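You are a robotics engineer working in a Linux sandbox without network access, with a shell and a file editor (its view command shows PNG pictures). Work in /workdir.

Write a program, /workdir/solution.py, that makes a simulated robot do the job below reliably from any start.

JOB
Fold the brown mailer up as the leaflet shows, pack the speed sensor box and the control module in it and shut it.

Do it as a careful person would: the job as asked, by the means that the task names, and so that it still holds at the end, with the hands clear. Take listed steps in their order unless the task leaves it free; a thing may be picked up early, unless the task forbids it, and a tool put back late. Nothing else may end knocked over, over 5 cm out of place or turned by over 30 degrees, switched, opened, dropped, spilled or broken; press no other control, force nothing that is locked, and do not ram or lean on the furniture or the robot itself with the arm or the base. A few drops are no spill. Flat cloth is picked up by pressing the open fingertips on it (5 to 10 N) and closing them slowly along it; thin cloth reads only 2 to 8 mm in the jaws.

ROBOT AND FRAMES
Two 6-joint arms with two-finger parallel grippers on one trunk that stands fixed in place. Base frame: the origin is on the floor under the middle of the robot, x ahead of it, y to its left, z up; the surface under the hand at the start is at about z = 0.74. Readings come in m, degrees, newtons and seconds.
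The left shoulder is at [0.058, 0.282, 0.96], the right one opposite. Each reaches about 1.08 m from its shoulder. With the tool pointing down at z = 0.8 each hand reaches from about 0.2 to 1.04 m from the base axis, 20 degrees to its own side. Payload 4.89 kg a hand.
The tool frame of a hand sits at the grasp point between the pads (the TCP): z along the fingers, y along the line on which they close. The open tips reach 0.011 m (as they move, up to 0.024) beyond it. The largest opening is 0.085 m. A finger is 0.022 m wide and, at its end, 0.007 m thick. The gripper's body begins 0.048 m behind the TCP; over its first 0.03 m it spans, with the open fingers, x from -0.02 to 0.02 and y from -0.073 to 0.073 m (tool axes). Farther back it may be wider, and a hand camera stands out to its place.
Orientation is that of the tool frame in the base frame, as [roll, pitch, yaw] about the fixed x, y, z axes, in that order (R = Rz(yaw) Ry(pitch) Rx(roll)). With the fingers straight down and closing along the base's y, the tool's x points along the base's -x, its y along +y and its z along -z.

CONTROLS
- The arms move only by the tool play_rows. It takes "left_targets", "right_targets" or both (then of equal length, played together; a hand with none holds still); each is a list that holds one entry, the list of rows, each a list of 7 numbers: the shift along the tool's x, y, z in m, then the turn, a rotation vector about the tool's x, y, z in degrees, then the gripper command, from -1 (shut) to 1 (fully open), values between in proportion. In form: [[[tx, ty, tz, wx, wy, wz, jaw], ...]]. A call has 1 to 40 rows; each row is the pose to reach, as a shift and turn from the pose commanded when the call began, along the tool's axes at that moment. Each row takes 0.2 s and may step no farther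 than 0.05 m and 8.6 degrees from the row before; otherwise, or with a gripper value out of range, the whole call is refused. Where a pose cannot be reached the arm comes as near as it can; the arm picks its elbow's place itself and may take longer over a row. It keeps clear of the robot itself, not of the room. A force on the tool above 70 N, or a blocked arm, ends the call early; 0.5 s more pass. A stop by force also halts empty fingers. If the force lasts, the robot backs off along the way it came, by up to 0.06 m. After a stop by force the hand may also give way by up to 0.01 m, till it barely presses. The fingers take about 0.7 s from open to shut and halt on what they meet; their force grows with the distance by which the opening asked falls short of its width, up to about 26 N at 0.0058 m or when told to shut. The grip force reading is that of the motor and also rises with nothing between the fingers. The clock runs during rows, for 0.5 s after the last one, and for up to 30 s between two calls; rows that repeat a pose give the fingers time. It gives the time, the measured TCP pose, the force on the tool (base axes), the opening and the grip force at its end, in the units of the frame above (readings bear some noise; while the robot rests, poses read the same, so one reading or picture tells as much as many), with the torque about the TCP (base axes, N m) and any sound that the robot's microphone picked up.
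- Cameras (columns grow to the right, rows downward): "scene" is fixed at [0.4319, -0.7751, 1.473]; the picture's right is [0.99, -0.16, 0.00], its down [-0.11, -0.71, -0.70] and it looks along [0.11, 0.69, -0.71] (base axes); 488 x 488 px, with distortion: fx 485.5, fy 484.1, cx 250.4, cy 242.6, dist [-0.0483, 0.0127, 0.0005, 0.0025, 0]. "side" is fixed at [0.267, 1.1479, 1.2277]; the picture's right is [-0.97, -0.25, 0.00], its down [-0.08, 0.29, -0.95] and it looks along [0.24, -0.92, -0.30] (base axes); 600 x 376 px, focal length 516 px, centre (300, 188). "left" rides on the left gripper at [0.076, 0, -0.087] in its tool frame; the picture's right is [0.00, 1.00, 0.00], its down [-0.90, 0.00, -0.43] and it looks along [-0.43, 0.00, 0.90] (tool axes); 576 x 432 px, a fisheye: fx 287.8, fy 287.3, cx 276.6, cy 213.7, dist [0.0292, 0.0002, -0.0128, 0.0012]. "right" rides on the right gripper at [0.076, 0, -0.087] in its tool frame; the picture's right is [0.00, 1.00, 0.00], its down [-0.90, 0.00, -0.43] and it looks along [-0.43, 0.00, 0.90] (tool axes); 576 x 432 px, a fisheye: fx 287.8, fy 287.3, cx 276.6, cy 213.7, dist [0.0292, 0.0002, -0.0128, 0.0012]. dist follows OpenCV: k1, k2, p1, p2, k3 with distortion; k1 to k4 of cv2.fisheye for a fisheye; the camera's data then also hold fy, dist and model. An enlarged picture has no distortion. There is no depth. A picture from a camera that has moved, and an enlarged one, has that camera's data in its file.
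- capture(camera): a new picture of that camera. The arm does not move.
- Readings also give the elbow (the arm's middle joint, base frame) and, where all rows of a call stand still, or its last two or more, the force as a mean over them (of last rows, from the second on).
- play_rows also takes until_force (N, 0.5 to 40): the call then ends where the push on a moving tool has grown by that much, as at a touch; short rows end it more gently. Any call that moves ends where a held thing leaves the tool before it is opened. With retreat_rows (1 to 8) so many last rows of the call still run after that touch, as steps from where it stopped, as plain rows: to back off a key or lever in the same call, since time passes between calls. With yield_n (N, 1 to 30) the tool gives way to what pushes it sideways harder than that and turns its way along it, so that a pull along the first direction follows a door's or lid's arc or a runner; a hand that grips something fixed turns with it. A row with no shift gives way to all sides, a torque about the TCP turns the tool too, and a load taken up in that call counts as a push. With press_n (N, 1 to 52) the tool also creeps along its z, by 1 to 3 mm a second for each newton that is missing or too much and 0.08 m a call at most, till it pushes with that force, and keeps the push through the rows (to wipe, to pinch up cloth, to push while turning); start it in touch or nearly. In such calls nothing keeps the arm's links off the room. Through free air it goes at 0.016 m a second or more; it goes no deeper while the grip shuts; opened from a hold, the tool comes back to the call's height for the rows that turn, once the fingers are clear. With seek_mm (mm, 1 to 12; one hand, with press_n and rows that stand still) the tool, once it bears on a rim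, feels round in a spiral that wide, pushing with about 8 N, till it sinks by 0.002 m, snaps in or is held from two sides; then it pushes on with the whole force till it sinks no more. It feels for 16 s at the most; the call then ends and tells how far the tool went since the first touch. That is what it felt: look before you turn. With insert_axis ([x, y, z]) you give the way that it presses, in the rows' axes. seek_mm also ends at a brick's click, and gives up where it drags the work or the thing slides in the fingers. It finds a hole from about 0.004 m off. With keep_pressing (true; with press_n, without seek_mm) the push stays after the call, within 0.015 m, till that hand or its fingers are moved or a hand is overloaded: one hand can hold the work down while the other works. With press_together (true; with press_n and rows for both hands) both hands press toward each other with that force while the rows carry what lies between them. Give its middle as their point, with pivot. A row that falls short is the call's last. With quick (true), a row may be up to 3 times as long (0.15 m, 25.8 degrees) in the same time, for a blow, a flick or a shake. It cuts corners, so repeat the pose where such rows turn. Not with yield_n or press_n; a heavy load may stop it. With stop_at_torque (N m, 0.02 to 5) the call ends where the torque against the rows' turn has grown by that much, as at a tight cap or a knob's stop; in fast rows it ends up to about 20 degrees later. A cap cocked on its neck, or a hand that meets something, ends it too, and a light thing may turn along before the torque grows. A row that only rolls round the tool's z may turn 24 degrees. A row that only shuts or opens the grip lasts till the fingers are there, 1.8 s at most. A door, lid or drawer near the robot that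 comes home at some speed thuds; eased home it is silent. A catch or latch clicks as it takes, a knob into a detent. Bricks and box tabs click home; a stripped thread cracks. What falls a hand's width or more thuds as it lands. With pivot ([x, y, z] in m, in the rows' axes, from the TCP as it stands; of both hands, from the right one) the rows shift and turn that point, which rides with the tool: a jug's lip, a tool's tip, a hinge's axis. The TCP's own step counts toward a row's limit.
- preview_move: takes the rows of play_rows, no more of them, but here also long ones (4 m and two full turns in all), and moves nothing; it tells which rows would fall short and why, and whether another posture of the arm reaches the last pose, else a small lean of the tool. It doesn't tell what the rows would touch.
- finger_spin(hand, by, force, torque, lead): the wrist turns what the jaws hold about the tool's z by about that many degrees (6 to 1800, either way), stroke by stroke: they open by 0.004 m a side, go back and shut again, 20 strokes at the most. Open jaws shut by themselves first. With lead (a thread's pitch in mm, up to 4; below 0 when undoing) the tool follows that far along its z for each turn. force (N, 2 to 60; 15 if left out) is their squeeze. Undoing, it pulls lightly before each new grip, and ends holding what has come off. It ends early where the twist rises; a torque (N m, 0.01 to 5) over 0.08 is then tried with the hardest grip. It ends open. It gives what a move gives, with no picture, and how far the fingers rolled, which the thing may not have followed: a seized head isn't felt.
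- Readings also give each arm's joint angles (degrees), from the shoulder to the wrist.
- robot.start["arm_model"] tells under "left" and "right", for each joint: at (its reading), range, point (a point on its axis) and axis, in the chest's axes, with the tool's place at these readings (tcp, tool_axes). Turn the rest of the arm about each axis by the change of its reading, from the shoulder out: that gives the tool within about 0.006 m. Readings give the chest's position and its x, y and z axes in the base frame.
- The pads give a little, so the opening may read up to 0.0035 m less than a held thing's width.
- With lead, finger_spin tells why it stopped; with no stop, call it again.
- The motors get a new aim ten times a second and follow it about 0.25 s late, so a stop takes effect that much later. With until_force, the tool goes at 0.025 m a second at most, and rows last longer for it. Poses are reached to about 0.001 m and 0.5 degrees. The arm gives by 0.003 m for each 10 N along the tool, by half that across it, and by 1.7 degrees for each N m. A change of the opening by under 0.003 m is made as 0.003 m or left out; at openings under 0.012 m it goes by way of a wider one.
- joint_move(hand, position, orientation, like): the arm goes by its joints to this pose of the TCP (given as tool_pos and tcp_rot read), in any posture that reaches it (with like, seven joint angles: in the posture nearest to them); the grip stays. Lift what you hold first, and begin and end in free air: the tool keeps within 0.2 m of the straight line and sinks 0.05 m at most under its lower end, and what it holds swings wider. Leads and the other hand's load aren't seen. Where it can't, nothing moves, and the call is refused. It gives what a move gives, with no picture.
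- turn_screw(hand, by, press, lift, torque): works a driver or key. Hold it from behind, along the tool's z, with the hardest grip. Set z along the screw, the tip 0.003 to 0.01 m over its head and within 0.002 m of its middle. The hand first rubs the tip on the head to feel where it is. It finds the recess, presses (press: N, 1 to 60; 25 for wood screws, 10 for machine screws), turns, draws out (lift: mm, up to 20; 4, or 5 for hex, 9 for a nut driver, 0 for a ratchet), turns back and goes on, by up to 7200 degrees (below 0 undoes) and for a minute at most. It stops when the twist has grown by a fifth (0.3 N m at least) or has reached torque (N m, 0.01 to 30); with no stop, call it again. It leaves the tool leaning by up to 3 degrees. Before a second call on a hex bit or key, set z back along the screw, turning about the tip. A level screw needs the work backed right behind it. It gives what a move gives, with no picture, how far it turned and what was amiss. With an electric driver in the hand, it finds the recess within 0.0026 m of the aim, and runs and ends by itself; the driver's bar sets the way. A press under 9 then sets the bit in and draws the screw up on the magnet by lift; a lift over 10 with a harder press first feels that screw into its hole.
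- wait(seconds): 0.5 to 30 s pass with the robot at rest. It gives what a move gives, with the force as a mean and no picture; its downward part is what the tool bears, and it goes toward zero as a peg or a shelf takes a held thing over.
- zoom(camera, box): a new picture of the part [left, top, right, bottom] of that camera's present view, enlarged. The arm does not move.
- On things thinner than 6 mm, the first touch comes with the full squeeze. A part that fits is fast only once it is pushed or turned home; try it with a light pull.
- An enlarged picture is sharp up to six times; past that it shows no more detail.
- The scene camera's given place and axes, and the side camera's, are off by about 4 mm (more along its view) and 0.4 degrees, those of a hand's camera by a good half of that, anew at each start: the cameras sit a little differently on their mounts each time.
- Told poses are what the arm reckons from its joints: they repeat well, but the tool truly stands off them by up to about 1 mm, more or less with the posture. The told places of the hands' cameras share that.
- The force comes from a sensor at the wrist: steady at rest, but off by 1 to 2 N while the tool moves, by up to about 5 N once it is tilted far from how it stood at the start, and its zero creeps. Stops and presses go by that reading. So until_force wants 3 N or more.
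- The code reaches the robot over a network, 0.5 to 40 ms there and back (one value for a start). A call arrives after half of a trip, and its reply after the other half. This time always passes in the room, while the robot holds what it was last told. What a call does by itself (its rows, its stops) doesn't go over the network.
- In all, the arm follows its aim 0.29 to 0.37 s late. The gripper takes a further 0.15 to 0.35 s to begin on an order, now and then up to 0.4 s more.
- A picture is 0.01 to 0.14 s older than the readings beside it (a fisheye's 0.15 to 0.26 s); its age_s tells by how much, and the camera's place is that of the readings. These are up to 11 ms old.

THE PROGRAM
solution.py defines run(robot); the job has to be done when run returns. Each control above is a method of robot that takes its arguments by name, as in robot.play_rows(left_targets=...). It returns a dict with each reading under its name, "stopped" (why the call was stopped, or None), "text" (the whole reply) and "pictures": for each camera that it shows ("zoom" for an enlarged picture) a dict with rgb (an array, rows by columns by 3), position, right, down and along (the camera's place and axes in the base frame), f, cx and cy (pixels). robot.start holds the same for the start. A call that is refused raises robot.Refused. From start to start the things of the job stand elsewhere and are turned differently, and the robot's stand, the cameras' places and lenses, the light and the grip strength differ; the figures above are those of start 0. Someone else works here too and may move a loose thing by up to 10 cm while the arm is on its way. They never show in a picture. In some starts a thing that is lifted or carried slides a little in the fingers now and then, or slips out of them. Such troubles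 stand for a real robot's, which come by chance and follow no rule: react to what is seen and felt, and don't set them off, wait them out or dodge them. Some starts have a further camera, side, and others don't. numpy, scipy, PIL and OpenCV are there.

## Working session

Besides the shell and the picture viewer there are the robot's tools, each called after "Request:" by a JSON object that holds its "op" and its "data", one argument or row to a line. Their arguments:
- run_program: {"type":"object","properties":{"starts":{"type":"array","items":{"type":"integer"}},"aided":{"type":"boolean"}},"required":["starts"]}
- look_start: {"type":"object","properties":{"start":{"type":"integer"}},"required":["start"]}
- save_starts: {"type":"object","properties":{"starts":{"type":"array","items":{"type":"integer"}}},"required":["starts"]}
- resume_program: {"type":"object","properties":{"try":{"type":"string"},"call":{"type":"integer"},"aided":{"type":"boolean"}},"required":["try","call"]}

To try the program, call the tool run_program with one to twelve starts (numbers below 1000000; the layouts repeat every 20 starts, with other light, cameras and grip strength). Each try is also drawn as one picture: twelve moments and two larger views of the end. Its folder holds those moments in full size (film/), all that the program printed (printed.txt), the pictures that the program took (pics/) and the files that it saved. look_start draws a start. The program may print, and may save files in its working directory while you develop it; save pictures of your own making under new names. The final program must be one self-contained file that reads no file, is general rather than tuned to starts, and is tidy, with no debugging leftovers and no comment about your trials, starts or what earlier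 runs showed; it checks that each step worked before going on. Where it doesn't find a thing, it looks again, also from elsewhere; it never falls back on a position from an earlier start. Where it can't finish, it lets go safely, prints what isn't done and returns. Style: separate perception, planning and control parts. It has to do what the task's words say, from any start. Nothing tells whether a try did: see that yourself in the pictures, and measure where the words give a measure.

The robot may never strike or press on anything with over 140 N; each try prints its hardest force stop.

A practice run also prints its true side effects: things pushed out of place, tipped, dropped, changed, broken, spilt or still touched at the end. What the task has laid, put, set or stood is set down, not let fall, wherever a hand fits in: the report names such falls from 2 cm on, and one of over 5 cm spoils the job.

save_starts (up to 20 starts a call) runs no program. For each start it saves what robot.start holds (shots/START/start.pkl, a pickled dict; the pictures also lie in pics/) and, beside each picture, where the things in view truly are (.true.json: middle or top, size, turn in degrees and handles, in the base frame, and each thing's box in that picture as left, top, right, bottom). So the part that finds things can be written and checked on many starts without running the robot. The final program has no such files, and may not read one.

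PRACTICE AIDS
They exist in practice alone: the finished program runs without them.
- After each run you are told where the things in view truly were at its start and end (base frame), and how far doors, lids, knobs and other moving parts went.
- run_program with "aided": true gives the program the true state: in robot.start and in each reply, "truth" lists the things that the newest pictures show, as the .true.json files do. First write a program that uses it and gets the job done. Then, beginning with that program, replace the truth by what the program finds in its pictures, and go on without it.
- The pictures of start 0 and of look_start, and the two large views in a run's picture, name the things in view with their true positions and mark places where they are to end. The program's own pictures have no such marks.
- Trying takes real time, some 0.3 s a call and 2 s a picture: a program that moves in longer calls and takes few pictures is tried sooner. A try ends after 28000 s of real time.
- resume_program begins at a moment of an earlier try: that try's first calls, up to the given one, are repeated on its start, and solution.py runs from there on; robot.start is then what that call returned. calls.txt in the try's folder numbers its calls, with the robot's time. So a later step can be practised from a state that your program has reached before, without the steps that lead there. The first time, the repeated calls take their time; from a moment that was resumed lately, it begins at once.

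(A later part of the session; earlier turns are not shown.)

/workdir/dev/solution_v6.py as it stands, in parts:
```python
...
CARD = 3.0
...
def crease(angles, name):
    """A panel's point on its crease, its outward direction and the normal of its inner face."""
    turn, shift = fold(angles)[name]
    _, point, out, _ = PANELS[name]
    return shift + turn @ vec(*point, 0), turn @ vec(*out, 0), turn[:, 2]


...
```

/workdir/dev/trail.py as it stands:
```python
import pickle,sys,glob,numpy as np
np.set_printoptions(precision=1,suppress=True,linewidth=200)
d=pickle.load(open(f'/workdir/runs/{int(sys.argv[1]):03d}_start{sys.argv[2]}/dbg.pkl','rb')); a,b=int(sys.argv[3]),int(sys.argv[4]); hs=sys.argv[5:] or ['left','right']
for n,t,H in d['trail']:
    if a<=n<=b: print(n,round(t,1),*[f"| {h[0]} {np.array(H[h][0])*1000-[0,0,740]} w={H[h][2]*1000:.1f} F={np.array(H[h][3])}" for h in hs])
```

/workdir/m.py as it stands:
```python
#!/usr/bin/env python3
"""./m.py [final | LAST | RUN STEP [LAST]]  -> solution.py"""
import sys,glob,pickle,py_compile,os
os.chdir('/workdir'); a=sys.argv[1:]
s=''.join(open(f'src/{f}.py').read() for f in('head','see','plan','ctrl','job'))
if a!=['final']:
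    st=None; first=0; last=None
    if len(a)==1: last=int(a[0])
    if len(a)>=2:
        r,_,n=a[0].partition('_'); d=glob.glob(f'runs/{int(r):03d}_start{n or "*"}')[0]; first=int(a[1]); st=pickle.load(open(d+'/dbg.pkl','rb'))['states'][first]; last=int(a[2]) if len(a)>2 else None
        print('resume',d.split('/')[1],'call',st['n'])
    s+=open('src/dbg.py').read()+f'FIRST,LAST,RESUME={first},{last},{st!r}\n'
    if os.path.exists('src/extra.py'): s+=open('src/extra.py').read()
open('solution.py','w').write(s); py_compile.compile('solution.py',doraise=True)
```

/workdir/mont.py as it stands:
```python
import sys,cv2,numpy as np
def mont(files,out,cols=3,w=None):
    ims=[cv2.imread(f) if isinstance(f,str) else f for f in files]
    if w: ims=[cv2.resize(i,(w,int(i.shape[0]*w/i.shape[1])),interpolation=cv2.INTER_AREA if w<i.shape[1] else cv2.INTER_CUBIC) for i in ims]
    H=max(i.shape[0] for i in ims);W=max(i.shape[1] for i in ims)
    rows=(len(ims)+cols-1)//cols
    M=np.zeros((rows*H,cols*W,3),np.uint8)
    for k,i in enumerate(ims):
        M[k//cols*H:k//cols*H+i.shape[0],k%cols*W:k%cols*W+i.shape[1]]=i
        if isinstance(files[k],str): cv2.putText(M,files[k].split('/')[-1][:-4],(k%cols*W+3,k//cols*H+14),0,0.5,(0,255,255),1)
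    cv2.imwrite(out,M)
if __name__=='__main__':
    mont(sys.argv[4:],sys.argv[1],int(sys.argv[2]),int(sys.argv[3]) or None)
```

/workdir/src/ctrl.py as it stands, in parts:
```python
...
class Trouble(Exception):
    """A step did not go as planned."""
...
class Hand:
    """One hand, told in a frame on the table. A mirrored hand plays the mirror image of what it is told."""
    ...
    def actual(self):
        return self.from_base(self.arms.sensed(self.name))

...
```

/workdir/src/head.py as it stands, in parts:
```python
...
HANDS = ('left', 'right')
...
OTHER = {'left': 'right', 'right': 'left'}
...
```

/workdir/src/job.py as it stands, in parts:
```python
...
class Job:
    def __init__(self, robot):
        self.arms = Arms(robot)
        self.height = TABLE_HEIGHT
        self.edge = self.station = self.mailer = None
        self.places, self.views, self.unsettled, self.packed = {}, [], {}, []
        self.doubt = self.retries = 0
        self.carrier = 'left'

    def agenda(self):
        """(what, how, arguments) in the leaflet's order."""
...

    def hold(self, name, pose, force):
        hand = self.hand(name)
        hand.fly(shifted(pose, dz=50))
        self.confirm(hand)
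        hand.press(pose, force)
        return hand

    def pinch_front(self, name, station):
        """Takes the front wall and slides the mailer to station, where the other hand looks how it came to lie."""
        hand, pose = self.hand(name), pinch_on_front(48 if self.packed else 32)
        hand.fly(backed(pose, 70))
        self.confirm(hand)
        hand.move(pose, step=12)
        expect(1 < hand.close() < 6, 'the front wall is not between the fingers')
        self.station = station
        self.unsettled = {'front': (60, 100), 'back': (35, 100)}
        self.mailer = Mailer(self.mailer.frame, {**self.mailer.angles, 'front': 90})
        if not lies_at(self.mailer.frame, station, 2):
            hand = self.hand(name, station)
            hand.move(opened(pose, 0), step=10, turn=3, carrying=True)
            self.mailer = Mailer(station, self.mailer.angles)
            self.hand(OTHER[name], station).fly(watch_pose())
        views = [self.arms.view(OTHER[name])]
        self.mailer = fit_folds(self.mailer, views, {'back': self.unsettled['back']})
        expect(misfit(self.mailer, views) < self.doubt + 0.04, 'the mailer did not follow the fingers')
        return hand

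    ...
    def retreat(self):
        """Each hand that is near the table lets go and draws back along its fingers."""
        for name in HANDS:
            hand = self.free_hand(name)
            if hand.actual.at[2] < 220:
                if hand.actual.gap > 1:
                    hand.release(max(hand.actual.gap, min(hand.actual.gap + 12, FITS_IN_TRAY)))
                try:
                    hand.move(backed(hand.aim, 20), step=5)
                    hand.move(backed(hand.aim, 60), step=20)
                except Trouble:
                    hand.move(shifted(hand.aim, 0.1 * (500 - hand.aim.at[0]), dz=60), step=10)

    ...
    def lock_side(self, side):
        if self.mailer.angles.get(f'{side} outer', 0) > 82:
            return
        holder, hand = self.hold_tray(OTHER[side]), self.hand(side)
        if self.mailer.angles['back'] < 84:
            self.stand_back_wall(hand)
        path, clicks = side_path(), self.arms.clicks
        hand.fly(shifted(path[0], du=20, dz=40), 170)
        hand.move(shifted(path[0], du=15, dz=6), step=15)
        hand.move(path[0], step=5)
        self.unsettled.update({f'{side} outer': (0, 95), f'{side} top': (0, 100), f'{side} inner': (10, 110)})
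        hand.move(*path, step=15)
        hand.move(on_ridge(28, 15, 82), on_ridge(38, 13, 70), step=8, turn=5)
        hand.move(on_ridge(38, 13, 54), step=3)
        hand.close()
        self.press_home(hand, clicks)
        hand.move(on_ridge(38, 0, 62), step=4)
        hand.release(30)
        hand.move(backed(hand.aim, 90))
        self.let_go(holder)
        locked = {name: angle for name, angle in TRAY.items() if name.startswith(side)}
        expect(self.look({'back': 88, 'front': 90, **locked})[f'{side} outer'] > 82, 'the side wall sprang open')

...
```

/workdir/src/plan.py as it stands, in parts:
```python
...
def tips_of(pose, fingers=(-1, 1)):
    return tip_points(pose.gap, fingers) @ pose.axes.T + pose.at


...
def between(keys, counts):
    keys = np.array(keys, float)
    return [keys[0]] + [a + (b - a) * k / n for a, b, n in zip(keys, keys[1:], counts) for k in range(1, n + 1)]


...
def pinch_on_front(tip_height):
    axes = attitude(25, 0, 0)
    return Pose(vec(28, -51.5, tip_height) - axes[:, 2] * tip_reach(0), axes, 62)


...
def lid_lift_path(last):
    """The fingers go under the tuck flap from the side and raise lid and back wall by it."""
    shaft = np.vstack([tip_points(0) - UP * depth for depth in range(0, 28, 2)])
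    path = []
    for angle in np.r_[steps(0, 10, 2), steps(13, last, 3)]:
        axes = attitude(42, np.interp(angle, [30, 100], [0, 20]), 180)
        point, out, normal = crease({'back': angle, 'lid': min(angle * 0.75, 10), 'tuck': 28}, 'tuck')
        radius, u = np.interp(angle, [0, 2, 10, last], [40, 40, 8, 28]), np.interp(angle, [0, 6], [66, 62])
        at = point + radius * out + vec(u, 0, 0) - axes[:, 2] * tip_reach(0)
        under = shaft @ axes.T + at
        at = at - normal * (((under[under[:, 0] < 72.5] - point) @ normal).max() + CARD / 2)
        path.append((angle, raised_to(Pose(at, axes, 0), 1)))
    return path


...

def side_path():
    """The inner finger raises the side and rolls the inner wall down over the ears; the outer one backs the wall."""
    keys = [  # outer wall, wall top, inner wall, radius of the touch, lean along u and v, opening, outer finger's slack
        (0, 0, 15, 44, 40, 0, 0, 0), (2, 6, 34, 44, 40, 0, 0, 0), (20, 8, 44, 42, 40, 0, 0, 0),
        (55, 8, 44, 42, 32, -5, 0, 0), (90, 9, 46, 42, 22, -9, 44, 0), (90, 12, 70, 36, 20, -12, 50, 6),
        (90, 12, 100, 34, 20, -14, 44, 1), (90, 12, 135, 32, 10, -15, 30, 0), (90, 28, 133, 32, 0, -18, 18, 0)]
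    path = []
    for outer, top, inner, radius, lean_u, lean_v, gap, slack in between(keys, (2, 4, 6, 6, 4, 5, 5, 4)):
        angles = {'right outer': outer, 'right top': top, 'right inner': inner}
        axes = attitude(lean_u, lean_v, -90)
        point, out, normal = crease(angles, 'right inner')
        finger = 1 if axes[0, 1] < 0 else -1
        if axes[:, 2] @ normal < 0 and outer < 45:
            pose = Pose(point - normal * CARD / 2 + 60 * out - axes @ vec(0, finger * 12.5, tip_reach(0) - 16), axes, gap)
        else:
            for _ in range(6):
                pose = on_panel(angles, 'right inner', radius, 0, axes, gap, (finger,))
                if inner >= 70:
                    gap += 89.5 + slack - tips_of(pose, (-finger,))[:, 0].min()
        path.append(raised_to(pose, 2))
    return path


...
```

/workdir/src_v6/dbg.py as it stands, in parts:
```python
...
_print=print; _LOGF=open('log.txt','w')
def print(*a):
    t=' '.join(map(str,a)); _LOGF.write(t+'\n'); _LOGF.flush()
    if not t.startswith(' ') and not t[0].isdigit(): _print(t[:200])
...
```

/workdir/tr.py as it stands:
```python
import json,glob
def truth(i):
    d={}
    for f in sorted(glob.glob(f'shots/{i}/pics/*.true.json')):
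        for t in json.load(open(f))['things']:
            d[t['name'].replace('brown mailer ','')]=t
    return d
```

```bash
cd /workdir && head -30 runs/074_start37/log.txt | cut -c1-220; python3 dev/trail.py 74 37 244 290 left; ls runs/074_start37/pics | head -30
```

```text
  [249] pinch at [-1.3  0.5] 0.7  err [2.1 0.3] 0.1 back=77/77
  [267] look at [-2.2 -0.1] 0.6 mis 0.002 err [ 1.3 -0.1] 0.6 front=90 back=86 Louter=51/51 Ltop=65/36 Linner=85/74
Trouble while trying to roll the left side wall and lock its tab: the side wall sprang open.
  [270] look at [-2.3 -0.1] 0.6 mis 0.002 err [ 1.2 -0.1] 0.6 Ltop=65/36! Linner=85/74!
  [275] pinch at [-2.6 -0.1] 0.6  err [ 0.7 -0.5] 0.1 back=86/85 Linner=85/74!
   [280] NOTE stopped in row 3 (left hand): the force on the tool passed its limit at 89 N (the readings are from after the stop); the commanded pose is now the measured one
Trouble while trying to roll the left side wall and lock its tab: a move ended early (stopped in row 3 (left hand): the force on the tool passed its limit at 89 N (the readings are from after the stop); the commanded pos
  [289] look at [-4.9  1.1] 0.8 mis 0.001 err [ 1.1 -0.9] 0.2 front=90 back=89 Louter=51/50 Ltop=57/34 Linner=79/74
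  [294] pinch at [-5.3  1.2] 1.0  err [ 0.7 -0.2] -0.1 back=88/87
   [299] NOTE stopped in row 3 (left hand): the force on the tool passed its limit at 86 N (the readings are from after the stop); the commanded pose is now the measured one
Trouble while trying to roll the left side wall and lock its tab: a move ended early (stopped in row 3 (left hand): the force on the tool passed its limit at 86 N (the readings are from after the stop); the commanded pos
  [308] look at [-7.2  2.1] 1.1 mis 0.001 err [ 1.8 -1. ] -0.2 front=90 back=88 Louter=51/50 Ltop=57/34 Linner=75/74
  [313] pinch at [-7.3  2.7] 1.0  err [ 0.7 -0.1] -0.3 back=87/86
   [318] NOTE stopped in row 3 (left hand): the force on the tool passed its limit at 82 N (the readings are from after the stop); the commanded pose is now the measured one
Trouble while trying to roll the left side wall and lock its tab: a move ended early (stopped in row 3 (left hand): the force on the tool passed its limit at 82 N (the readings are from after the stop); the commanded pos
  [327] look at [-9.8  3.2] 1.2 mis 0.002 err [ 2.2 -0.9] -0.1 front=90 back=87 Louter=51/50 Ltop=58/34 Linner=70/74
  [332] pinch at [-10.3   2.4] 1.4  err [ 1.5 -0.3] -0.1 back=87/86
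   [337] NOTE stopped in row 3 (left hand): the force on the tool passed its limit at 86 N (the readings are from after the stop); the commanded pose is now the measured one
Trouble while trying to roll the left side wall and lock its tab: a move ended early (stopped in row 3 (left hand): the force on the tool passed its limit at 86 N (the readings are from after the stop); the commanded pos
  [346] look at [-13.5   3.9] 1.6 mis 0.002 err [ 1.5 -0.1] 0.3 front=90 back=87 Louter=51/50 Ltop=57/34 Linner=67/74
  [351] pinch at [-13.9   3.7] 1.8  err [ 1.3 -0.7] 0.1 back=86/86
   [356] NOTE stopped in row 3 (left hand): the force on the tool passed its limit at 80 N (the readings are from after the stop); the commanded pose is now the measured one
Trouble while trying to roll the left side wall and lock its tab: a move ended early (stopped in row 3 (left hand): the force on the tool passed its limit at 80 N (the readings are from after the stop); the commanded pos
11 roll the left side wal t=732 F=55
Not done: roll the left side wall and lock its tab.
245 516.9 | l [636.6 209.2 276.1] w=85.1 F=[ 0.6  0.  -0.5]
247 518.8 | l [636.6 209.1 276.1] w=85.1 F=[ 0.2 -0.3 -0.7]
248 520.8 | l [636.6 209.1 276.1] w=85.1 F=[ 0.6 -0.2 -0.8]
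250 523.5 | l [662.2 213.4 124.2] w=0.0 F=[ 1.  -0.4 -1.4]
251 526.9 | l [587.2  56.8 143.9] w=0.0 F=[ 3.5 -1.1 -0.5]
252 529.0 | l [629.4 210.5 139. ] w=0.0 F=[ 0.9 -1.2 -0.8]
253 531.6 | l [529.2 249.2  64.4] w=0.0 F=[ 0.8  0.8 -0.3]
254 532.9 | l [529.3 243.4  30.5] w=0.0 F=[ 0.6 -0.2  0.4]
255 534.3 | l [529.9 229.   24.4] w=0.0 F=[ 1.  -0.2 -0.4]
256 542.5 | l [531.6  81.9  64. ] w=18.5 F=[2.7 3.7 8. ]
257 544.3 | l [548.7  84.8  42.8] w=12.9 F=[-5.1 -1.2  5.3]
258 546.1 | l [549.7  85.3  33.9] w=12.9 F=[-0.4  1.  23.5]
259 547.5 | l [549.4  85.5  33.6] w=9.2 F=[-2.5  5.  23.4]
260 548.5 | l [549.5  86.   33.8] w=9.2 F=[-1.4  3.3  2.8]
261 550.8 | l [548.4  86.6  34.8] w=30.0 F=[-1.4  2.2  2.5]
262 552.0 | l [495.4  84.9 103.8] w=30.0 F=[0.1 1.2 0.2]
263 553.7 | l [495.5  85.  103.7] w=30.0 F=[-0.4  1.2  0.3]
264 555.1 | l [495.4  85.  103.7] w=30.0 F=[-0.1  1.1  0.5]
265 559.5 | l [633.7 209.6 276.3] w=85.1 F=[ 0.5 -0.2 -1.4]
268 561.2 | l [636.3 209.9 276.8] w=85.1 F=[ 0.9 -0.5 -1. ]
271 565.8 | l [636.3 210.1 276.9] w=85.1 F=[ 2.2  0.1 -0.7]
273 567.7 | l [636.2 209.9 276.9] w=85.1 F=[ 1.7  0.3 -0.8]
274 569.7 | l [636.3 209.9 276.9] w=85.1 F=[ 1.8  0.1 -0.6]
276 572.3 | l [528.  250.6  65.5] w=0.0 F=[-0.1  0.6 -0.2]
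277 573.5 | l [529.2 244.9  30.7] w=0.0 F=[ 1.2  0.8 -0.8]
278 574.9 | l [529.6 230.6  24.6] w=0.0 F=[ 0.6  0.5 -0.7]
279 583.2 | l [532.7  73.1  84.6] w=19.1 F=[  2.1 -22.7  47.6]
280 584.2 | l [533.2  73.7  86.3] w=13.9 F=[-0.4  2.6  9.7]
281 586.9 | l [532.2  72.2  88. ] w=26.7 F=[-0.4 -0.3  4.6]
282 588.3 | l [525.   74.6 101.8] w=26.1 F=[0.5 0.7 0.9]
283 589.5 | l [501.9  77.7 157.6] w=26.1 F=[0.9 1.4 0.3]
284 591.0 | l [502.2  77.6 157.3] w=26.1 F=[0.9 1.2 0.3]
285 592.4 | l [502.3  77.6 157.3] w=26.1 F=[0.9 1.4 0.2]
286 593.6 | l [502.2  77.6 157.4] w=26.1 F=[0.7 1.5 0.5]
287 598.0 | l [637.6 210.4 275.7] w=85.1 F=[ 0.7 -0.4 -1.4]
290 602.7 | l [637.6 210.6 275.7] w=85.1 F=[ 1.4  0.  -1.1]
285_right.json
285_right.png
287_left.json
287_left.png
290_left.json
290_left.png
308_left.json
308_left.png
309_right.json
309_right.png
311_left.json
311_left.png
312_right.json
312_right.png
315_left.json
315_left.png
318_left.json
318_left.png
332_left.json
332_left.png
333_right.json
333_right.png
335_left.json
335_left.png
338_left.json
338_left.png
352_left.json
352_left.png
353_right.json
353_right.png
```

```bash
cd /workdir && python3 - <<'E'
def sub(f,a,b):
    s=open(f).read(); assert s.count(a)==1,(f,a,s.count(a)); open(f,'w').write(s.replace(a,b))
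sub('src/plan.py','''def side_path():
    """The inner finger raises the side and rolls the inner wall down over the ears; the outer one backs the wall."""
''','''def side_path(outer, top, inner):
    """The inner finger raises the side and rolls the inner wall down over the ears; the outer one backs the wall.

    A side whose angles show that it has been rolled and has sprung back is taken between the fingers as it stands.
    """
''')
sub('src/plan.py','''    path = []
    for outer, top, inner, radius, lean_u, lean_v, gap, slack in between(keys, (2, 4, 6, 6, 4, 5, 5, 4)):
''','''    counts, path = (2, 4, 6, 6, 4, 5, 5, 4), []
    if outer > 30 and top + inner > 80:
        keys = [(outer - 5, 25, 72, 32, min(100 - outer, 52), -14, 50, 10), (78, 22, 90, 34, 30, -14, 44, 2), *keys[-3:]]
        counts = counts[-4:]
    for outer, top, inner, radius, lean_u, lean_v, gap, slack in between(keys, counts):
''')
sub('src/plan.py','''        point, out, normal = crease(angles, 'right inner')
        finger =''','''        (point, out, normal), (foot, _, inward) = crease(angles, 'right inner'), crease(angles, 'right outer')
        finger =''')
sub('src/plan.py',"gap += 89.5 + slack - tips_of(pose, (-finger,))[:, 0].min()","gap += ((tips_of(pose, (-finger,)) - foot) @ inward).max() + CARD / 2 + slack")
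sub('src/job.py','''        if self.mailer.angles.get(f'{side} outer', 0) > 82:
            return
''','''        angles = [self.mailer.angles.get(f'{side} {name}', 0) for name in ('outer', 'top', 'inner')]
        if angles[0] > 82:
            return
''')
sub('src/job.py',"path, clicks = side_path(), self.arms.clicks","path, clicks = side_path(*angles), self.arms.clicks")
E
./m.py 59_37 11 12; python3 - <<'E'
import numpy as np, solution as s, importlib.util as u
np.set_printoptions(precision=1,suppress=True)
sp=u.spec_from_file_location('o','dev/solution_v6.py'); o=u.module_from_spec(sp); sp.loader.exec_module(o)
print(max(abs(a.at-b.at).max()+abs(a.gap-b.gap) for a,b in zip(s.side_path(0,0,25),o.side_path())))
for p in s.side_path(51,65,85):
    f=1 if p.axes[0,1]<0 else -1
    a,b=s.tips_of(p,(f,)),s.tips_of(p,(-f,))
    print(p.at,round(p.gap,1),a[a[:,2].argmin()],b[b[:,0].argmin()])
E
```

```text
resume 059_start37 call 244
2.842170943040401e-14
[140.2   5.6  68.4] 46.7 [108.4   0.4  70.9] [139.1   6.1  36.2]
[128.1   5.3  72.5] 45.5 [96.5  0.4 71.9] [129.1   5.6  40.6]
[116.3   4.9  74.4] 43.9 [85.1  0.4 70.6] [119.1   5.1  43.1]
[104.8   4.5  74.5] 42.2 [74.7  0.5 67.4] [109.4   4.6  43.7]
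[94.2  4.1 72.8] 40.4 [65.3  0.5 62.6] [100.3   4.1  42.7]
[91.4  3.9 72.9] 40.1 [63.   0.4 61.6] [98.4  3.9 43.2]
[88.6  3.8 73. ] 39.7 [60.7  0.4 60.6] [96.4  3.8 43.5]
[85.8  3.6 72.9] 39.4 [58.5  0.4 59.4] [94.5  3.6 43.7]
[83.   3.5 72.7] 39.0 [56.3  0.4 58.2] [92.5  3.4 43.9]
[80.2  3.4 72.4] 38.6 [54.2  0.4 56.9] [90.5  3.2 43.9]
[80.4  3.  70.3] 36.0 [56.1  0.3 53.2] [90.3  2.9 42.3]
[80.8  2.6 68.4] 33.0 [58.4  0.3 49.7] [90.1  2.6 40.9]
[81.3  2.2 66.7] 29.7 [61.1  0.1 46.6] [89.9  2.2 39.6]
[81.9  1.7 65.3] 26.2 [64.1 -0.1 43.8] [89.7  1.8 38.6]
[82.7  1.1 64. ] 22.5 [67.3 -0.5 41.4] [89.5  0.  37.6]
[82.2  0.6 63.6] 21.1 [68.5 -0.5 40.2] [89.5 -0.2 37.4]
[81.8  0.1 63. ] 19.8 [69.8 -0.6 38.9] [89.5 -0.4 37.2]
[81.4 -0.5 62.4] 18.4 [71.2 -0.8 37.8] [89.5 -0.7 37. ]
[81.  -1.1 61.8] 16.9 [72.6 -1.  36.7] [89.5 15.4 46.6]
```

```bash
cd /workdir && cat > src/extra.py <<'E'

_ph=Job.press_home; SKIP=[1,0,2]
def _p(self,hand,clicks):
    k=SKIP.pop(0) if SKIP else 0
    if k==1: _print('skipped press'); return
    if k==2: raise Trouble('x')
    return _ph(self,hand,clicks)
Job.press_home=_p
E
./m.py 59_37 11 13
```

```text
resume 059_start37 call 244
```

Request:
{"op": "resume_program", "data": {
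  "try": "059_start37",
  "call": 244,
  "aided": true
}}

```text
start 37: the program ran to its end; ended at 660 s after 85 calls; force stops 0; side effects: none; picture: runs/075_start37/film.png
truly, at the start (base frame, m): brown mailer middle [0.665, 0.009, 0.741], turned 59.0 degrees; speed sensor box middle [0.668, 0.227, 0.749], turned -56.0 degrees; brown mailer inside top [0.662, 0.011, 0.743], turned 59.0 degrees; control module middle [0.639, -0.448, 0.749], turned 168.0 degrees; brown mailer right lid wing middle [0.579, 0.178, 0.741], turned to 0.0 degrees (shut 90.0, open 0.0); brown mailer lid middle [0.527, 0.093, 0.741], turned to -0.0 degrees (shut 90.0, open 0.0); brown mailer right back ear middle [0.653, 0.143, 0.741], turned to 0.0 degrees (shut 90.0, open 0.0); brown mailer back wall middle [0.595, 0.052, 0.741], turned to -0.0 degrees (shut 90.0, open 0.0); brown mailer tuck flap middle [0.462, 0.133, 0.741], turned to -0.0 degrees (shut 90.0, open 0.0); brown mailer right outer wall middle [0.727, 0.11, 0.741], turned to -0.0 degrees (shut 90.0, open 0.0); brown mailer right wall top middle [0.744, 0.139, 0.741], turned to -0.0 degrees (shut 90.0, open 0.0); brown mailer left lid wing middle [0.476, 0.009, 0.741], turned to 0.0 degrees (shut 90.0, open 0.0); brown mailer right inner wall middle [0.761, 0.167, 0.741], turned to -0.0 degrees (shut 90.0, open 0.0); brown mailer left back ear middle [0.541, -0.041, 0.741], turned to 0.0 degrees (shut 90.0, open 0.0); brown mailer right front ear middle [0.789, 0.059, 0.741], turned to -0.0 degrees (shut 90.0, open 0.0); brown mailer front wall middle [0.735, -0.033, 0.741], turned to 0.0 degrees (shut 90.0, open 0.0)
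truly, at the end (base frame, m): brown mailer middle [0.648, -0.156, 0.793], turned -70.0 degrees; speed sensor box middle [0.597, 0.384, 0.749], turned -57.0 degrees; brown mailer inside top [0.65, -0.156, 0.789], turned -70.0 degrees; control module middle [0.639, -0.448, 0.749], turned 168.0 degrees; brown mailer front wall middle [0.675, -0.146, 0.845], turned to 90.1 degrees (shut 90.0, open 0.0); brown mailer right front ear middle [0.704, -0.228, 0.822], turned to 86.3 degrees (shut 90.0, open 0.0); brown mailer right outer wall middle [0.707, -0.249, 0.793], turned to 50.1 degrees (shut 90.0, open 0.0); brown mailer left front ear middle [0.645, -0.067, 0.822], turned to 89.4 degrees (shut 90.0, open 0.0); brown mailer right inner wall middle [0.74, -0.228, 0.794], turned to 74.9 degrees (shut 90.0, open 0.0); brown mailer right wall top middle [0.739, -0.258, 0.794], turned to 37.6 degrees (shut 90.0, open 0.0); brown mailer right back ear middle [0.706, -0.228, 0.764], turned to 85.4 degrees (shut 90.0, open 0.0); brown mailer left inner wall middle [0.648, -0.07, 0.793], turned to 86.3 degrees (shut 90.0, open 0.0); brown mailer left outer wall middle [0.646, -0.063, 0.793], turned to 89.5 degrees (shut 90.0, open 0.0); brown mailer left wall top middle [0.675, -0.056, 0.794], turned to 93.0 degrees (shut 90.0, open 0.0); brown mailer back wall middle [0.677, -0.146, 0.741], turned to 89.1 degrees (shut 90.0, open 0.0); brown mailer left back ear middle [0.646, -0.066, 0.764], turned to 89.4 degrees (shut 90.0, open 0.0)
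truly, parts that move: brown mailer right lid wing turns from 90 (shut) to 0 (open) degrees: 0 at the start, 0 to 0.1 on the way, 0.1 at the end; brown mailer lid turns from 90 (shut) to 0 (open) degrees: -0 at the start, -0.1 to 5.8 on the way, 0.2 at the end; brown mailer right back ear turns from 90 (shut) to 0 (open) degrees: 0 at the start, 0 to 90.2 on the way, 85.4 at the end; brown mailer back wall turns from 90 (shut) to 0 (open) degrees: -0 at the start, -0 to 92.7 on the way, 89.1 at the end; brown mailer tuck flap turns from 90 (shut) to 0 (open) degrees: -0 at the start, -0 to 32.3 on the way, 32.2 at the end; brown mailer right outer wall turns from 90 (shut) to 0 (open) degrees: -0 at the start, -0 to 90.6 on the way, 50.1 at the end; brown mailer right wall top turns from 90 (shut) to 0 (open) degrees: -0 at the start, -0 to 71 on the way, 37.6 at the end; brown mailer left lid wing turns from 90 (shut) to 0 (open) degrees: 0 at the start, 0 to 0.1 on the way, 0.1 at the end
skipped press
Trouble while trying to roll the left side wall and lock its tab: the side wall sprang open.
Trouble while trying to roll the right side wall and lock its tab: x.
Trouble while trying to roll the right side wall and lock its tab: the mailer does not look as it should.
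Trouble while trying to roll the right side wall and lock its tab: the mailer does not look as it should.
Trouble while trying to roll the right side wall and lock its tab: the mailer does not look as it should.
Trouble while trying to roll the right side wall and lock its tab: the mailer does not look as it should.
Trouble while trying to roll the right side wall and lock its tab: the mailer does not look as it should.
Not done: roll the right side wall and lock its tab.
```

```bash
cd /workdir && cut -c1-220 runs/075_start37/log.txt
```

```text
  [249] pinch at [-0.8  1. ] 0.8  err [2.5 0.8] 0.2 back=78/77
   [257] NOTE stopped in row 5 (left hand): the held thing left the tool; the commanded pose is now the measured one
   [259] NOTE stopped in row 4 (left hand): the held thing left the tool; the commanded pose is now the measured one
  [269] look at [-2.   0.5] 0.6 mis 0.003 err [ 1.5 -0.5] -0.0 front=90 back=86 Louter=51/51 Ltop=65/39 Linner=85/74
Trouble while trying to roll the left side wall and lock its tab: the side wall sprang open.
  [272] look at [-2.   0.6] 0.6 mis 0.003 err [ 1.5 -0.4] -0.0 Ltop=65/39! Linner=85/74!
  [277] pinch at [-1.9  1.6] 0.4  err [ 0.6 -0.1] -0.3 back=85/85 Linner=85/74! Lbe=90/82!
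   [286] NOTE heard: click
  [296] look at [-0.7  0.8] 0.5 mis 0.002 err [ 2.3 -0.3] -0.1 front=93 back=89 Louter=91/90 Ltop=93/93 Linner=90/86
11 roll the left side wal t=604 F=44
  [301] pinch at [-1.4 -0.6] 0.4  err [1.6 0.1] 0.3 back=89/89
Trouble while trying to roll the right side wall and lock its tab: x.
   [315] NOTE heard: thud
  [317] look at [-1.4 -0.6] 0.4 mis 0.657 err [-188.7  -53.5] -20.2 front=90/90 back=89/89 Router=0/50 Rtop=0/38 Rinner=25/75
Trouble while trying to roll the right side wall and lock its tab: the mailer does not look as it should.
  [320] look at [-1.4 -0.6] 0.4 mis 0.658 err [-188.7  -53.5] -20.2 front=90/90 back=89/89 Router=0/50 Rtop=0/38 Rinner=25/75
Trouble while trying to roll the right side wall and lock its tab: the mailer does not look as it should.
  [323] look at [-1.4 -0.6] 0.4 mis 0.659 err [-188.7  -53.5] -20.2 front=90/90 back=89/89 Router=0/50 Rtop=0/38 Rinner=25/75
Trouble while trying to roll the right side wall and lock its tab: the mailer does not look as it should.
  [326] look at [-1.4 -0.6] 0.4 mis 0.659 err [-188.7  -53.5] -20.2 front=90/90 back=89/89 Router=0/50 Rtop=0/38 Rinner=25/75
Trouble while trying to roll the right side wall and lock its tab: the mailer does not look as it should.
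  [329] look at [-1.4 -0.6] 0.4 mis 0.659 err [-188.7  -53.5] -20.2 front=90/90 back=89/89 Router=0/50 Rtop=0/38 Rinner=25/75
Trouble while trying to roll the right side wall and lock its tab: the mailer does not look as it should.
12 roll the right side wa t=660 F=27
Not done: roll the right side wall and lock its tab.
```

```bash
cd /workdir && python3 dev/trail.py 75 37 304 317; ls runs/075_start37/film
```

```text
304 617.9 | l [480.3  39.2  52.8] w=2.6 F=[ 0.4 -0.6  0.1] | r [ 533.9 -226.9   25.2] w=0.0 F=[0.6 1.4 1.2]
305 627.0 | l [479.9  37.7  52.8] w=2.6 F=[ 0.  -2.8 -0.3] | r [531.2 -79.2  63.4] w=18.5 F=[1.2 3.4 3.2]
306 628.6 | l [481.6  37.1  52.8] w=2.6 F=[ 4.4 -5.5 -0.1] | r [549.8 -81.9  42.3] w=14.5 F=[-3.4  7.7  3.7]
307 630.4 | l [480.7  37.5  52.9] w=2.6 F=[ 2.4 -4.9 -0.1] | r [551.1 -82.2  32.6] w=13.9 F=[-1.1  6.3 18.8]
308 632.2 | l [479.8  37.8  53.1] w=2.6 F=[ 0.9 -3.6  0.4] | r [551.4 -83.   32.6] w=9.6 F=[-0.6  3.9 19.7]
309 633.9 | l [479.5  37.8  53.4] w=14.9 F=[ 0.7  0.3 -0.4] | r [551.5 -83.1  32.6] w=9.6 F=[-0.2  2.9 19.9]
310 635.3 | l [479.6  46.8  71.3] w=14.9 F=[ 1.5  0.  -0.9] | r [551.5 -83.2  32.6] w=9.2 F=[-2.9  1.6 20. ]
311 636.5 | l [479.7  72.8 125.8] w=14.9 F=[1.6 0.  0.2] | r [551.5 -83.3  32.6] w=9.2 F=[-4.7  0.1 26.6]
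312 638.8 | l [480.2  72.5 125.8] w=14.9 F=[ 1.2 -0.2  0.1] | r [551.3 -83.5  33.6] w=21.1 F=[0.2 1.6 3.5]
313 640.2 | l [480.2  72.5 125.8] w=14.9 F=[ 0.9 -0.4  0. ] | r [539.3 -82.9  41.9] w=21.5 F=[0.4 1.3 1.3]
314 641.5 | l [480.2  72.5 125.8] w=14.9 F=[ 0.6 -0.2 -0.6] | r [502.1 -83.6  88.1] w=21.5 F=[0.4 1.5 0.9]
315 645.9 | l [637.7 211.1 276.1] w=84.8 F=[ 1.1 -0.2 -0.4] | r [ 635.9 -210.5  276.5] w=85.1 F=[1.2 2.3 0.1]
00_512s.png
01_512s.png
02_542s.png
03_542s.png
04_573s.png
05_573s.png
06_604s.png
07_604s.png
08_637s.png
09_637s.png
10_660s.png
11_660s.png
```

View /workdir/runs/075_start37/film.png

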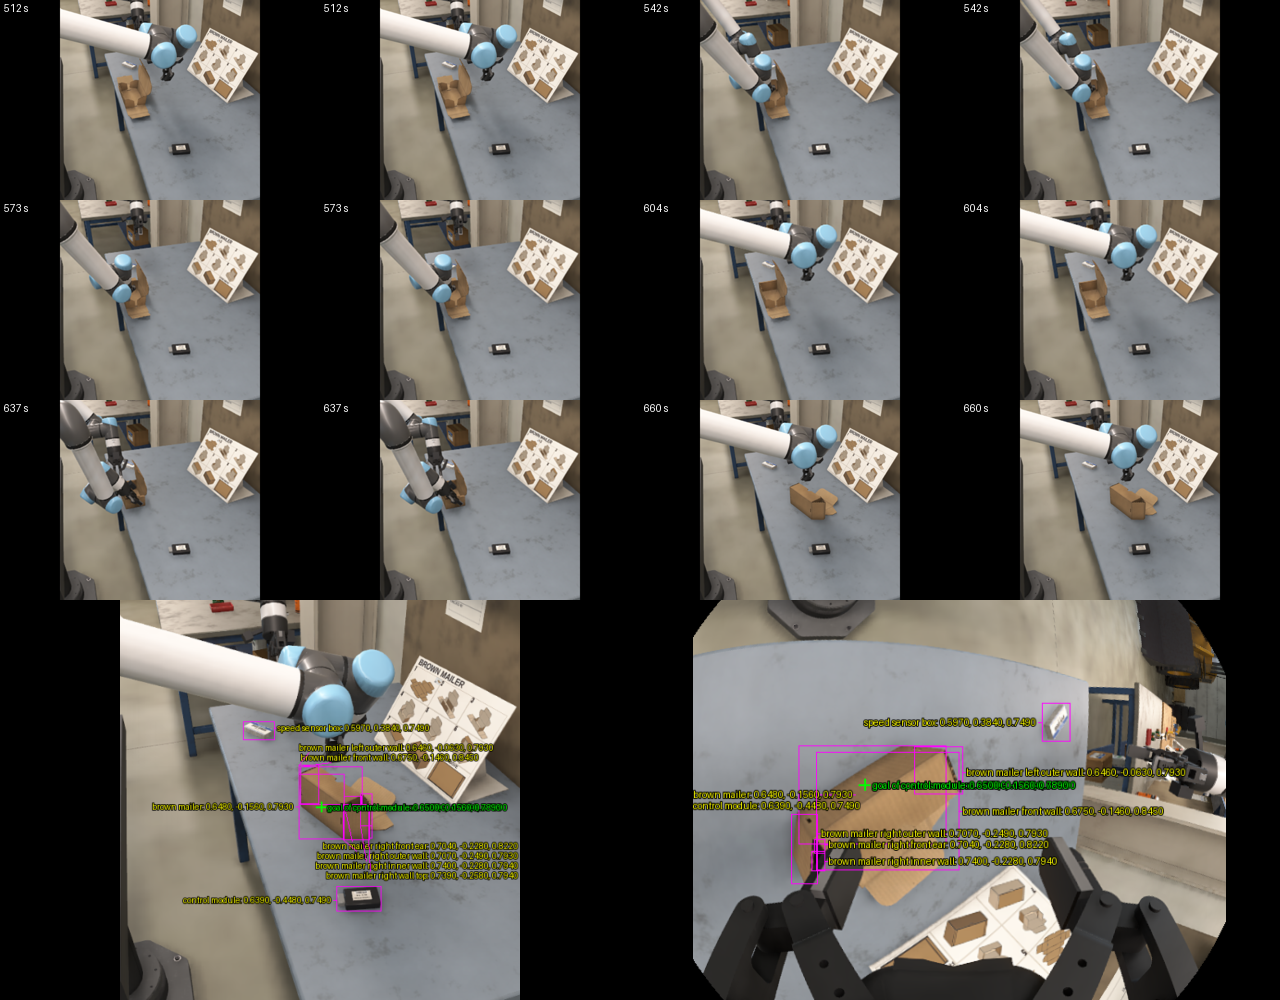

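```bash
cd /workdir && python3 - <<'E'
def sub(f,a,b):
    s=open(f).read(); assert s.count(a)==1,(f,a,s.count(a)); open(f,'w').write(s.replace(a,b))
sub('src/job.py',"        self.carrier = 'left'\n\n","        self.carrier = self.holder = 'left'\n\n")
sub('src/job.py','''    def hold(self, name, pose, force):
        hand = self.hand(name)
''','''    def hold(self, name, pose, force):
        self.holder, hand = name, self.hand(name)
''')
sub('src/job.py','''        hand, pose = self.hand(name), pinch_on_front(48 if self.packed else 32)
''','''        self.holder, hand, pose = name, self.hand(name), pinch_on_front(48 if self.packed else 32)
''')
sub('src/job.py','''        """Each hand that is near the table lets go and draws back along its fingers."""
        for name in HANDS:
''','''        """Each hand that is near the table lets go and draws back along its fingers; the one that holds goes last."""
        for name in (OTHER[self.holder], self.holder):
''')
sub('src/job.py',"hand.actual.gap + 12, FITS","hand.actual.gap + 20, FITS")
E
cat > src/extra.py <<'E'

_ph=Job.press_home; SKIP=[2,0,0]
def _p(self,hand,clicks):
    k=SKIP.pop(0) if SKIP else 0
    if k==2: raise Trouble('x')
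    return _ph(self,hand,clicks)
Job.press_home=_p
_mv=Hand.move; CUT=[24,18,30]
def _m(self,*path,**o):
    if self.name=='right' and o.get('step')==15 and len(path)>34 and CUT:
        k=CUT.pop(0); _mv(self,*path[:k],**o); raise Trouble(f'cut {k}')
    return _mv(self,*path,**o)
Hand.move=_m
E
./m.py 59_37 11 13
```

```text
resume 059_start37 call 244
```

Request:
{"op": "resume_program", "data": {
  "try": "059_start37",
  "call": 244,
  "aided": true
}}

```text
start 37: the program ran to its end; ended at 747 s after 120 calls; force stops 1, the hardest at 70 N; side effects: none; picture: runs/076_start37/film.png
truly, at the start (base frame, m): brown mailer middle [0.665, 0.009, 0.741], turned 59.0 degrees; speed sensor box middle [0.668, 0.227, 0.749], turned -56.0 degrees; brown mailer inside top [0.662, 0.011, 0.743], turned 59.0 degrees; control module middle [0.639, -0.448, 0.749], turned 168.0 degrees; brown mailer right lid wing middle [0.579, 0.178, 0.741], turned to 0.0 degrees (shut 90.0, open 0.0); brown mailer lid middle [0.527, 0.093, 0.741], turned to -0.0 degrees (shut 90.0, open 0.0); brown mailer right back ear middle [0.653, 0.143, 0.741], turned to 0.0 degrees (shut 90.0, open 0.0); brown mailer back wall middle [0.595, 0.052, 0.741], turned to -0.0 degrees (shut 90.0, open 0.0); brown mailer tuck flap middle [0.462, 0.133, 0.741], turned to -0.0 degrees (shut 90.0, open 0.0); brown mailer right outer wall middle [0.727, 0.11, 0.741], turned to -0.0 degrees (shut 90.0, open 0.0); brown mailer right wall top middle [0.744, 0.139, 0.741], turned to -0.0 degrees (shut 90.0, open 0.0); brown mailer left lid wing middle [0.476, 0.009, 0.741], turned to 0.0 degrees (shut 90.0, open 0.0); brown mailer right inner wall middle [0.761, 0.167,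 0.741], turned to -0.0 degrees (shut 90.0, open 0.0); brown mailer left back ear middle [0.541, -0.041, 0.741], turned to 0.0 degrees (shut 90.0, open 0.0); brown mailer right front ear middle [0.789, 0.059, 0.741], turned to -0.0 degrees (shut 90.0, open 0.0); brown mailer front wall middle [0.735, -0.033, 0.741], turned to 0.0 degrees (shut 90.0, open 0.0)
truly, at the end (base frame, m): brown mailer middle [0.587, 0.018, 0.741], turned -90.0 degrees; speed sensor box middle [0.597, 0.384, 0.749], turned -57.0 degrees; brown mailer inside top [0.591, 0.018, 0.743], turned -90.0 degrees; control module middle [0.639, -0.448, 0.749], turned 168.0 degrees; brown mailer left inner wall middle [0.586, 0.119, 0.807], turned to 73.8 degrees (shut 90.0, open 0.0); brown mailer left front ear middle [0.555, 0.106, 0.772], turned to 82.9 degrees (shut 90.0, open 0.0); brown mailer left wall top middle [0.586, 0.145, 0.791], turned to 30.2 degrees (shut 90.0, open 0.0); brown mailer front wall middle [0.533, 0.018, 0.771], turned to 85.9 degrees (shut 90.0, open 0.0); brown mailer left outer wall middle [0.586, 0.126, 0.765], turned to 50.5 degrees (shut 90.0, open 0.0); brown mailer left lid wing middle [0.648, 0.117, 0.851], turned to -0.9 degrees (shut 90.0, open 0.0); brown mailer left back ear middle [0.618, 0.107, 0.772], turned to 81.6 degrees (shut 90.0, open 0.0); brown mailer lid middle [0.649, 0.019, 0.851], turned to 0.1 degrees (shut 90.0, open 0.0); brown mailer tuck flap middle [0.642, 0.018, 0.924], turned to 32.2 degrees (shut 90.0, open 0.0); brown mailer back wall middle [0.641, 0.018, 0.772], turned to 84.4 degrees (shut 90.0, open 0.0); brown mailer right front ear middle [0.556, -0.07, 0.772], turned to 81.6 degrees (shut 90.0, open 0.0); brown mailer right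 lid wing middle [0.65, -0.08, 0.851], turned to -1.0 degrees (shut 90.0, open 0.0)
truly, parts that move: brown mailer right lid wing turns from 90 (shut) to 0 (open) degrees: 0 at the start, -1 to 0.1 on the way, -1 at the end; brown mailer lid turns from 90 (shut) to 0 (open) degrees: -0 at the start, -0.1 to 5.9 on the way, 0.1 at the end; brown mailer right back ear turns from 90 (shut) to 0 (open) degrees: 0 at the start, 0 to 89.9 on the way, 80.2 at the end; brown mailer back wall turns from 90 (shut) to 0 (open) degrees: -0 at the start, -0 to 92.7 on the way, 84.4 at the end; brown mailer tuck flap turns from 90 (shut) to 0 (open) degrees: -0 at the start, -0 to 32.3 on the way, 32.2 at the end; brown mailer right outer wall turns from 90 (shut) to 0 (open) degrees: -0 at the start, -0 to 90.3 on the way, 45.1 at the end; brown mailer right wall top turns from 90 (shut) to 0 (open) degrees: -0 at the start, -0 to 12.8 on the way, 1.4 at the end; brown mailer left lid wing turns from 90 (shut) to 0 (open) degrees: 0 at the start, -0.9 to 0.1 on the way, -0.9 at the end
Trouble while trying to roll the left side wall and lock its tab: x.
Trouble while trying to roll the right side wall and lock its tab: cut 24.
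Trouble while trying to roll the right side wall and lock its tab: cut 18.
Trouble while trying to roll the right side wall and lock its tab: cut 30.
Trouble while trying to roll the right side wall and lock its tab: a move ended early (stopped in row 5 (right hand): the force on the tool passed its limit at 70 N (the readings are from after the st
Trouble while trying to roll the right side wall and lock its tab: the front wall is not between the fingers.
Trouble while trying to roll the right side wall and lock its tab: the front wall is not between the fingers.
Not done: roll the right side wall and lock its tab.
```

```bash
cd /workdir && cut -c1-220 runs/076_start37/log.txt
```

```text
  [249] pinch at [-0.6  1.2] 0.6  err [2.5 0.6] 0.4 back=78/77
Trouble while trying to roll the left side wall and lock its tab: x.
  [268] look at [13.   1.5] 1.9 mis 0.020 err [ 2.  -0.6] -0.1 front=90 back=86 Louter=93/52 Ltop=7/37 Linner=28/74
11 roll the left side wal t=562 F=31
  [273] pinch at [12.7  1.6] 2.0  err [ 1.7 -0.3] -0.1 back=86/85 Louter=93/51! Ltop=7/37! Linner=28/74!
Trouble while trying to roll the right side wall and lock its tab: cut 24.
  [286] look at [12.5  1.6] 2.0 mis 0.027 err [ 1.5 -0.4] 0.1 front=90 back=83 Louter=93/50! Ltop=7/37! Linner=28/74! Router=45/47 Rtop=19/1 Rinner=21/36
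  [291] pinch at [12.8  2. ] 2.0  err [1.8 0.8] -0.1 back=83/82 Louter=93/50! Ltop=7/37! Linner=28/74!
Trouble while trying to roll the right side wall and lock its tab: cut 18.
  [307] look at [11.5  1. ] 2.1 mis 0.028 err [ 0.5 -0.4] -0.1 front=90 back=87 Louter=93/50! Ltop=7/37! Linner=28/74! Router=44/46 Rtop=24/1 Rinner=16/36
  [312] pinch at [12.2  1.5] 2.1  err [1.4 0.3] 0.1 back=87/86 Louter=93/49! Ltop=7/37! Linner=28/74!
Trouble while trying to roll the right side wall and lock its tab: cut 30.
  [325] look at [-4.6 -0.8] 2.3 mis 0.036 err [-14.9  -0.9] 0.1 front=91 back=84 Louter=93/49! Ltop=7/37! Linner=28/74! Router=29/48 Rtop=40/1 Rinner=15/58
   [329] NOTE stopped in row 1 (left hand): the held thing left the tool; the commanded pose is now the measured one
  [331] pinch at [-19.9  -2.5] 3.1  err [-11.9  -0.6] 0.9 back=87/86 Louter=93/50! Ltop=7/32! Linner=28/74! Router=29/45!
   [336] NOTE stopped in row 5 (right hand): the force on the tool passed its limit at 70 N (the readings are from after the stop); the commanded pose is now the measured one
Trouble while trying to roll the right side wall and lock its tab: a move ended early (stopped in row 5 (right hand): the force on the tool passed its limit at 70 N (the readings are from after the stop); the commanded p
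  [345] look at [-22.1   3.3] 3.1 mis 0.036 err [-18.1  -0.1] 0.2 front=90 back=87 Louter=93/49! Ltop=7/32! Linner=28/74! Router=26/47 Rtop=42/1 Rinner=29/70
   [349] NOTE stopped in row 1 (left hand): the held thing left the tool; the commanded pose is now the measured one
Trouble while trying to roll the right side wall and lock its tab: the front wall is not between the fingers.
  [356] look at [-18.6  16.2] -7.8 mis 0.034 err [-14.6   2.2] -0.0 Louter=93/51! Ltop=7/36! Linner=28/74! Rtop=42/1! Rinner=29/70!
   [360] NOTE stopped in row 1 (left hand): the held thing left the tool; the commanded pose is now the measured one
Trouble while trying to roll the right side wall and lock its tab: the front wall is not between the fingers.
12 roll the right side wa t=742 F=24
Not done: roll the right side wall and lock its tab.
```

```bash
cd /workdir && ls dev; sed -n 1,60p dev/relook.py 2>/dev/null; ls runs/076_start37/pics/*.png | xargs -n1 basename | tr '\n' ' '
```

```text
chk.py
dry.py
drydrag.py
e1.py
e2.py
e3.py
e4.py
e5.py
e6.py
e7.py
e8.py
e9.py
earopt.py
ears.py
extra_drop.py
extra_relook.py
extra_show.py
extra_slip.py
extra_slip_full.py
faces.py
geo.py
kin.py
lean.py
lean2.py
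lib.py
looks.py
off.py
offv.py
plan.py
slips.py
solution_v6.py
t1.py
t2.py
t3.py
trail.py
x.py
286_right.png 288_left.png 291_left.png 310_left.png 311_right.png 313_right.png 316_right.png 329_left.png 330_right.png 332_right.png 335_right.png 351_left.png 352_right.png 355_right.png 358_right.png 370_left.png 371_right.png 374_right.png 378_right.png 392_left.png 393_right.png 395_right.png 403_left.png 404_right.png 406_right.png 
```

```bash
cd /workdir && cat dev/looks.py dev/offv.py
```

```text
exec(open('/workdir/dev/offv.py').read())
for f in('plan','ctrl','job'): exec(open(f'src/{f}.py').read())
import glob
def captures(run):
    """call number -> picture path"""
    calls=[int(l.split()[0]) for l in open(f'runs/{run}/calls.txt') if l.split()[-1]=='capture']
    pics=sorted(p for p in glob.glob(f'runs/{run}/pics/*.png') if not os.path.basename(p).startswith('000') and 'zoom' not in p)
    pics.sort(key=lambda p:int(os.path.basename(p).split('_')[0]))
    return dict(zip(calls[::-1],pics[::-1]))
def load_view(path,poses,mounts):
    d=json.load(open(path[:-4]+'.json')); d['rgb']=cv2.imread(path)[...,::-1].copy(); h=path.split('_')[-1][:-4]
    return View(h,d,{k:Pose(*v) for k,v in poses.items()},mounts[h])
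def looks(run):
    C=captures(run)
    for L in pickle.load(open(f'runs/{run}/dbg.pkl','rb'))['log']:
        n=L.get('last',L['n'])
        L['views']=lambda L=L,n=n:[load_view(C[k],L['poses'],L['mounts']) for k in(n-1,n)]
        L['guess']=Mailer(Frame(*L['mailer'][:2]),{**L['mailer'][2],**(L['expected'] or {})})
        L['true']={k:v['now'] for k,v in L['truth'].items() if 'now' in v and v['n']>n-2 and k in PANELS}
        yield L
def sh(n): return n.replace('left ','L').replace('right ','R').replace('front ear','fe').replace('back ear','be')
def estimate(L):
    V=L['views'](); return recognise_mailer(L['guess'],V,L['unsettled']),V
import sys,json,pickle,os,time; os.chdir('/workdir'); sys.path.insert(0,'/workdir')
for f in('head','see'): exec(open(f'src/{f}.py').read())
from tr import truth
from mont import mont
np.set_printoptions(precision=2,suppress=True,linewidth=170)
def rpose(r,h): return Pose(1000*vec(*r[h+'_tool_pos']),Rotation.from_euler('xyz',r[h+'_tcp_rot'],degrees=True).as_matrix(),1000*r[h+'_gripper_width'])
def overlay(view,m,box=None,k=2):
    im=np.clip(view.colour*150,0,255).astype(np.uint8)[...,::-1]; im=(im*(0.5+0.5*view.seen[...,None])).astype(np.uint8); im=cv2.resize(im,None,fx=k,fy=k,interpolation=cv2.INTER_CUBIC)
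    P=rim_points(m); px=view.project(P)
    for p in np.split(px.mean(1),RIM_ENDS): cv2.polylines(im,[np.round(((p+.5)*k-.5)*8).astype(np.int32)],True,(0,255,0),1,cv2.LINE_AA,3)
    for t in outline_edges(view,P,3)[3]: cv2.circle(im,tuple(np.round((t+.5)*k-.5).astype(int)),1,(0,0,255),-1)
    return im
```

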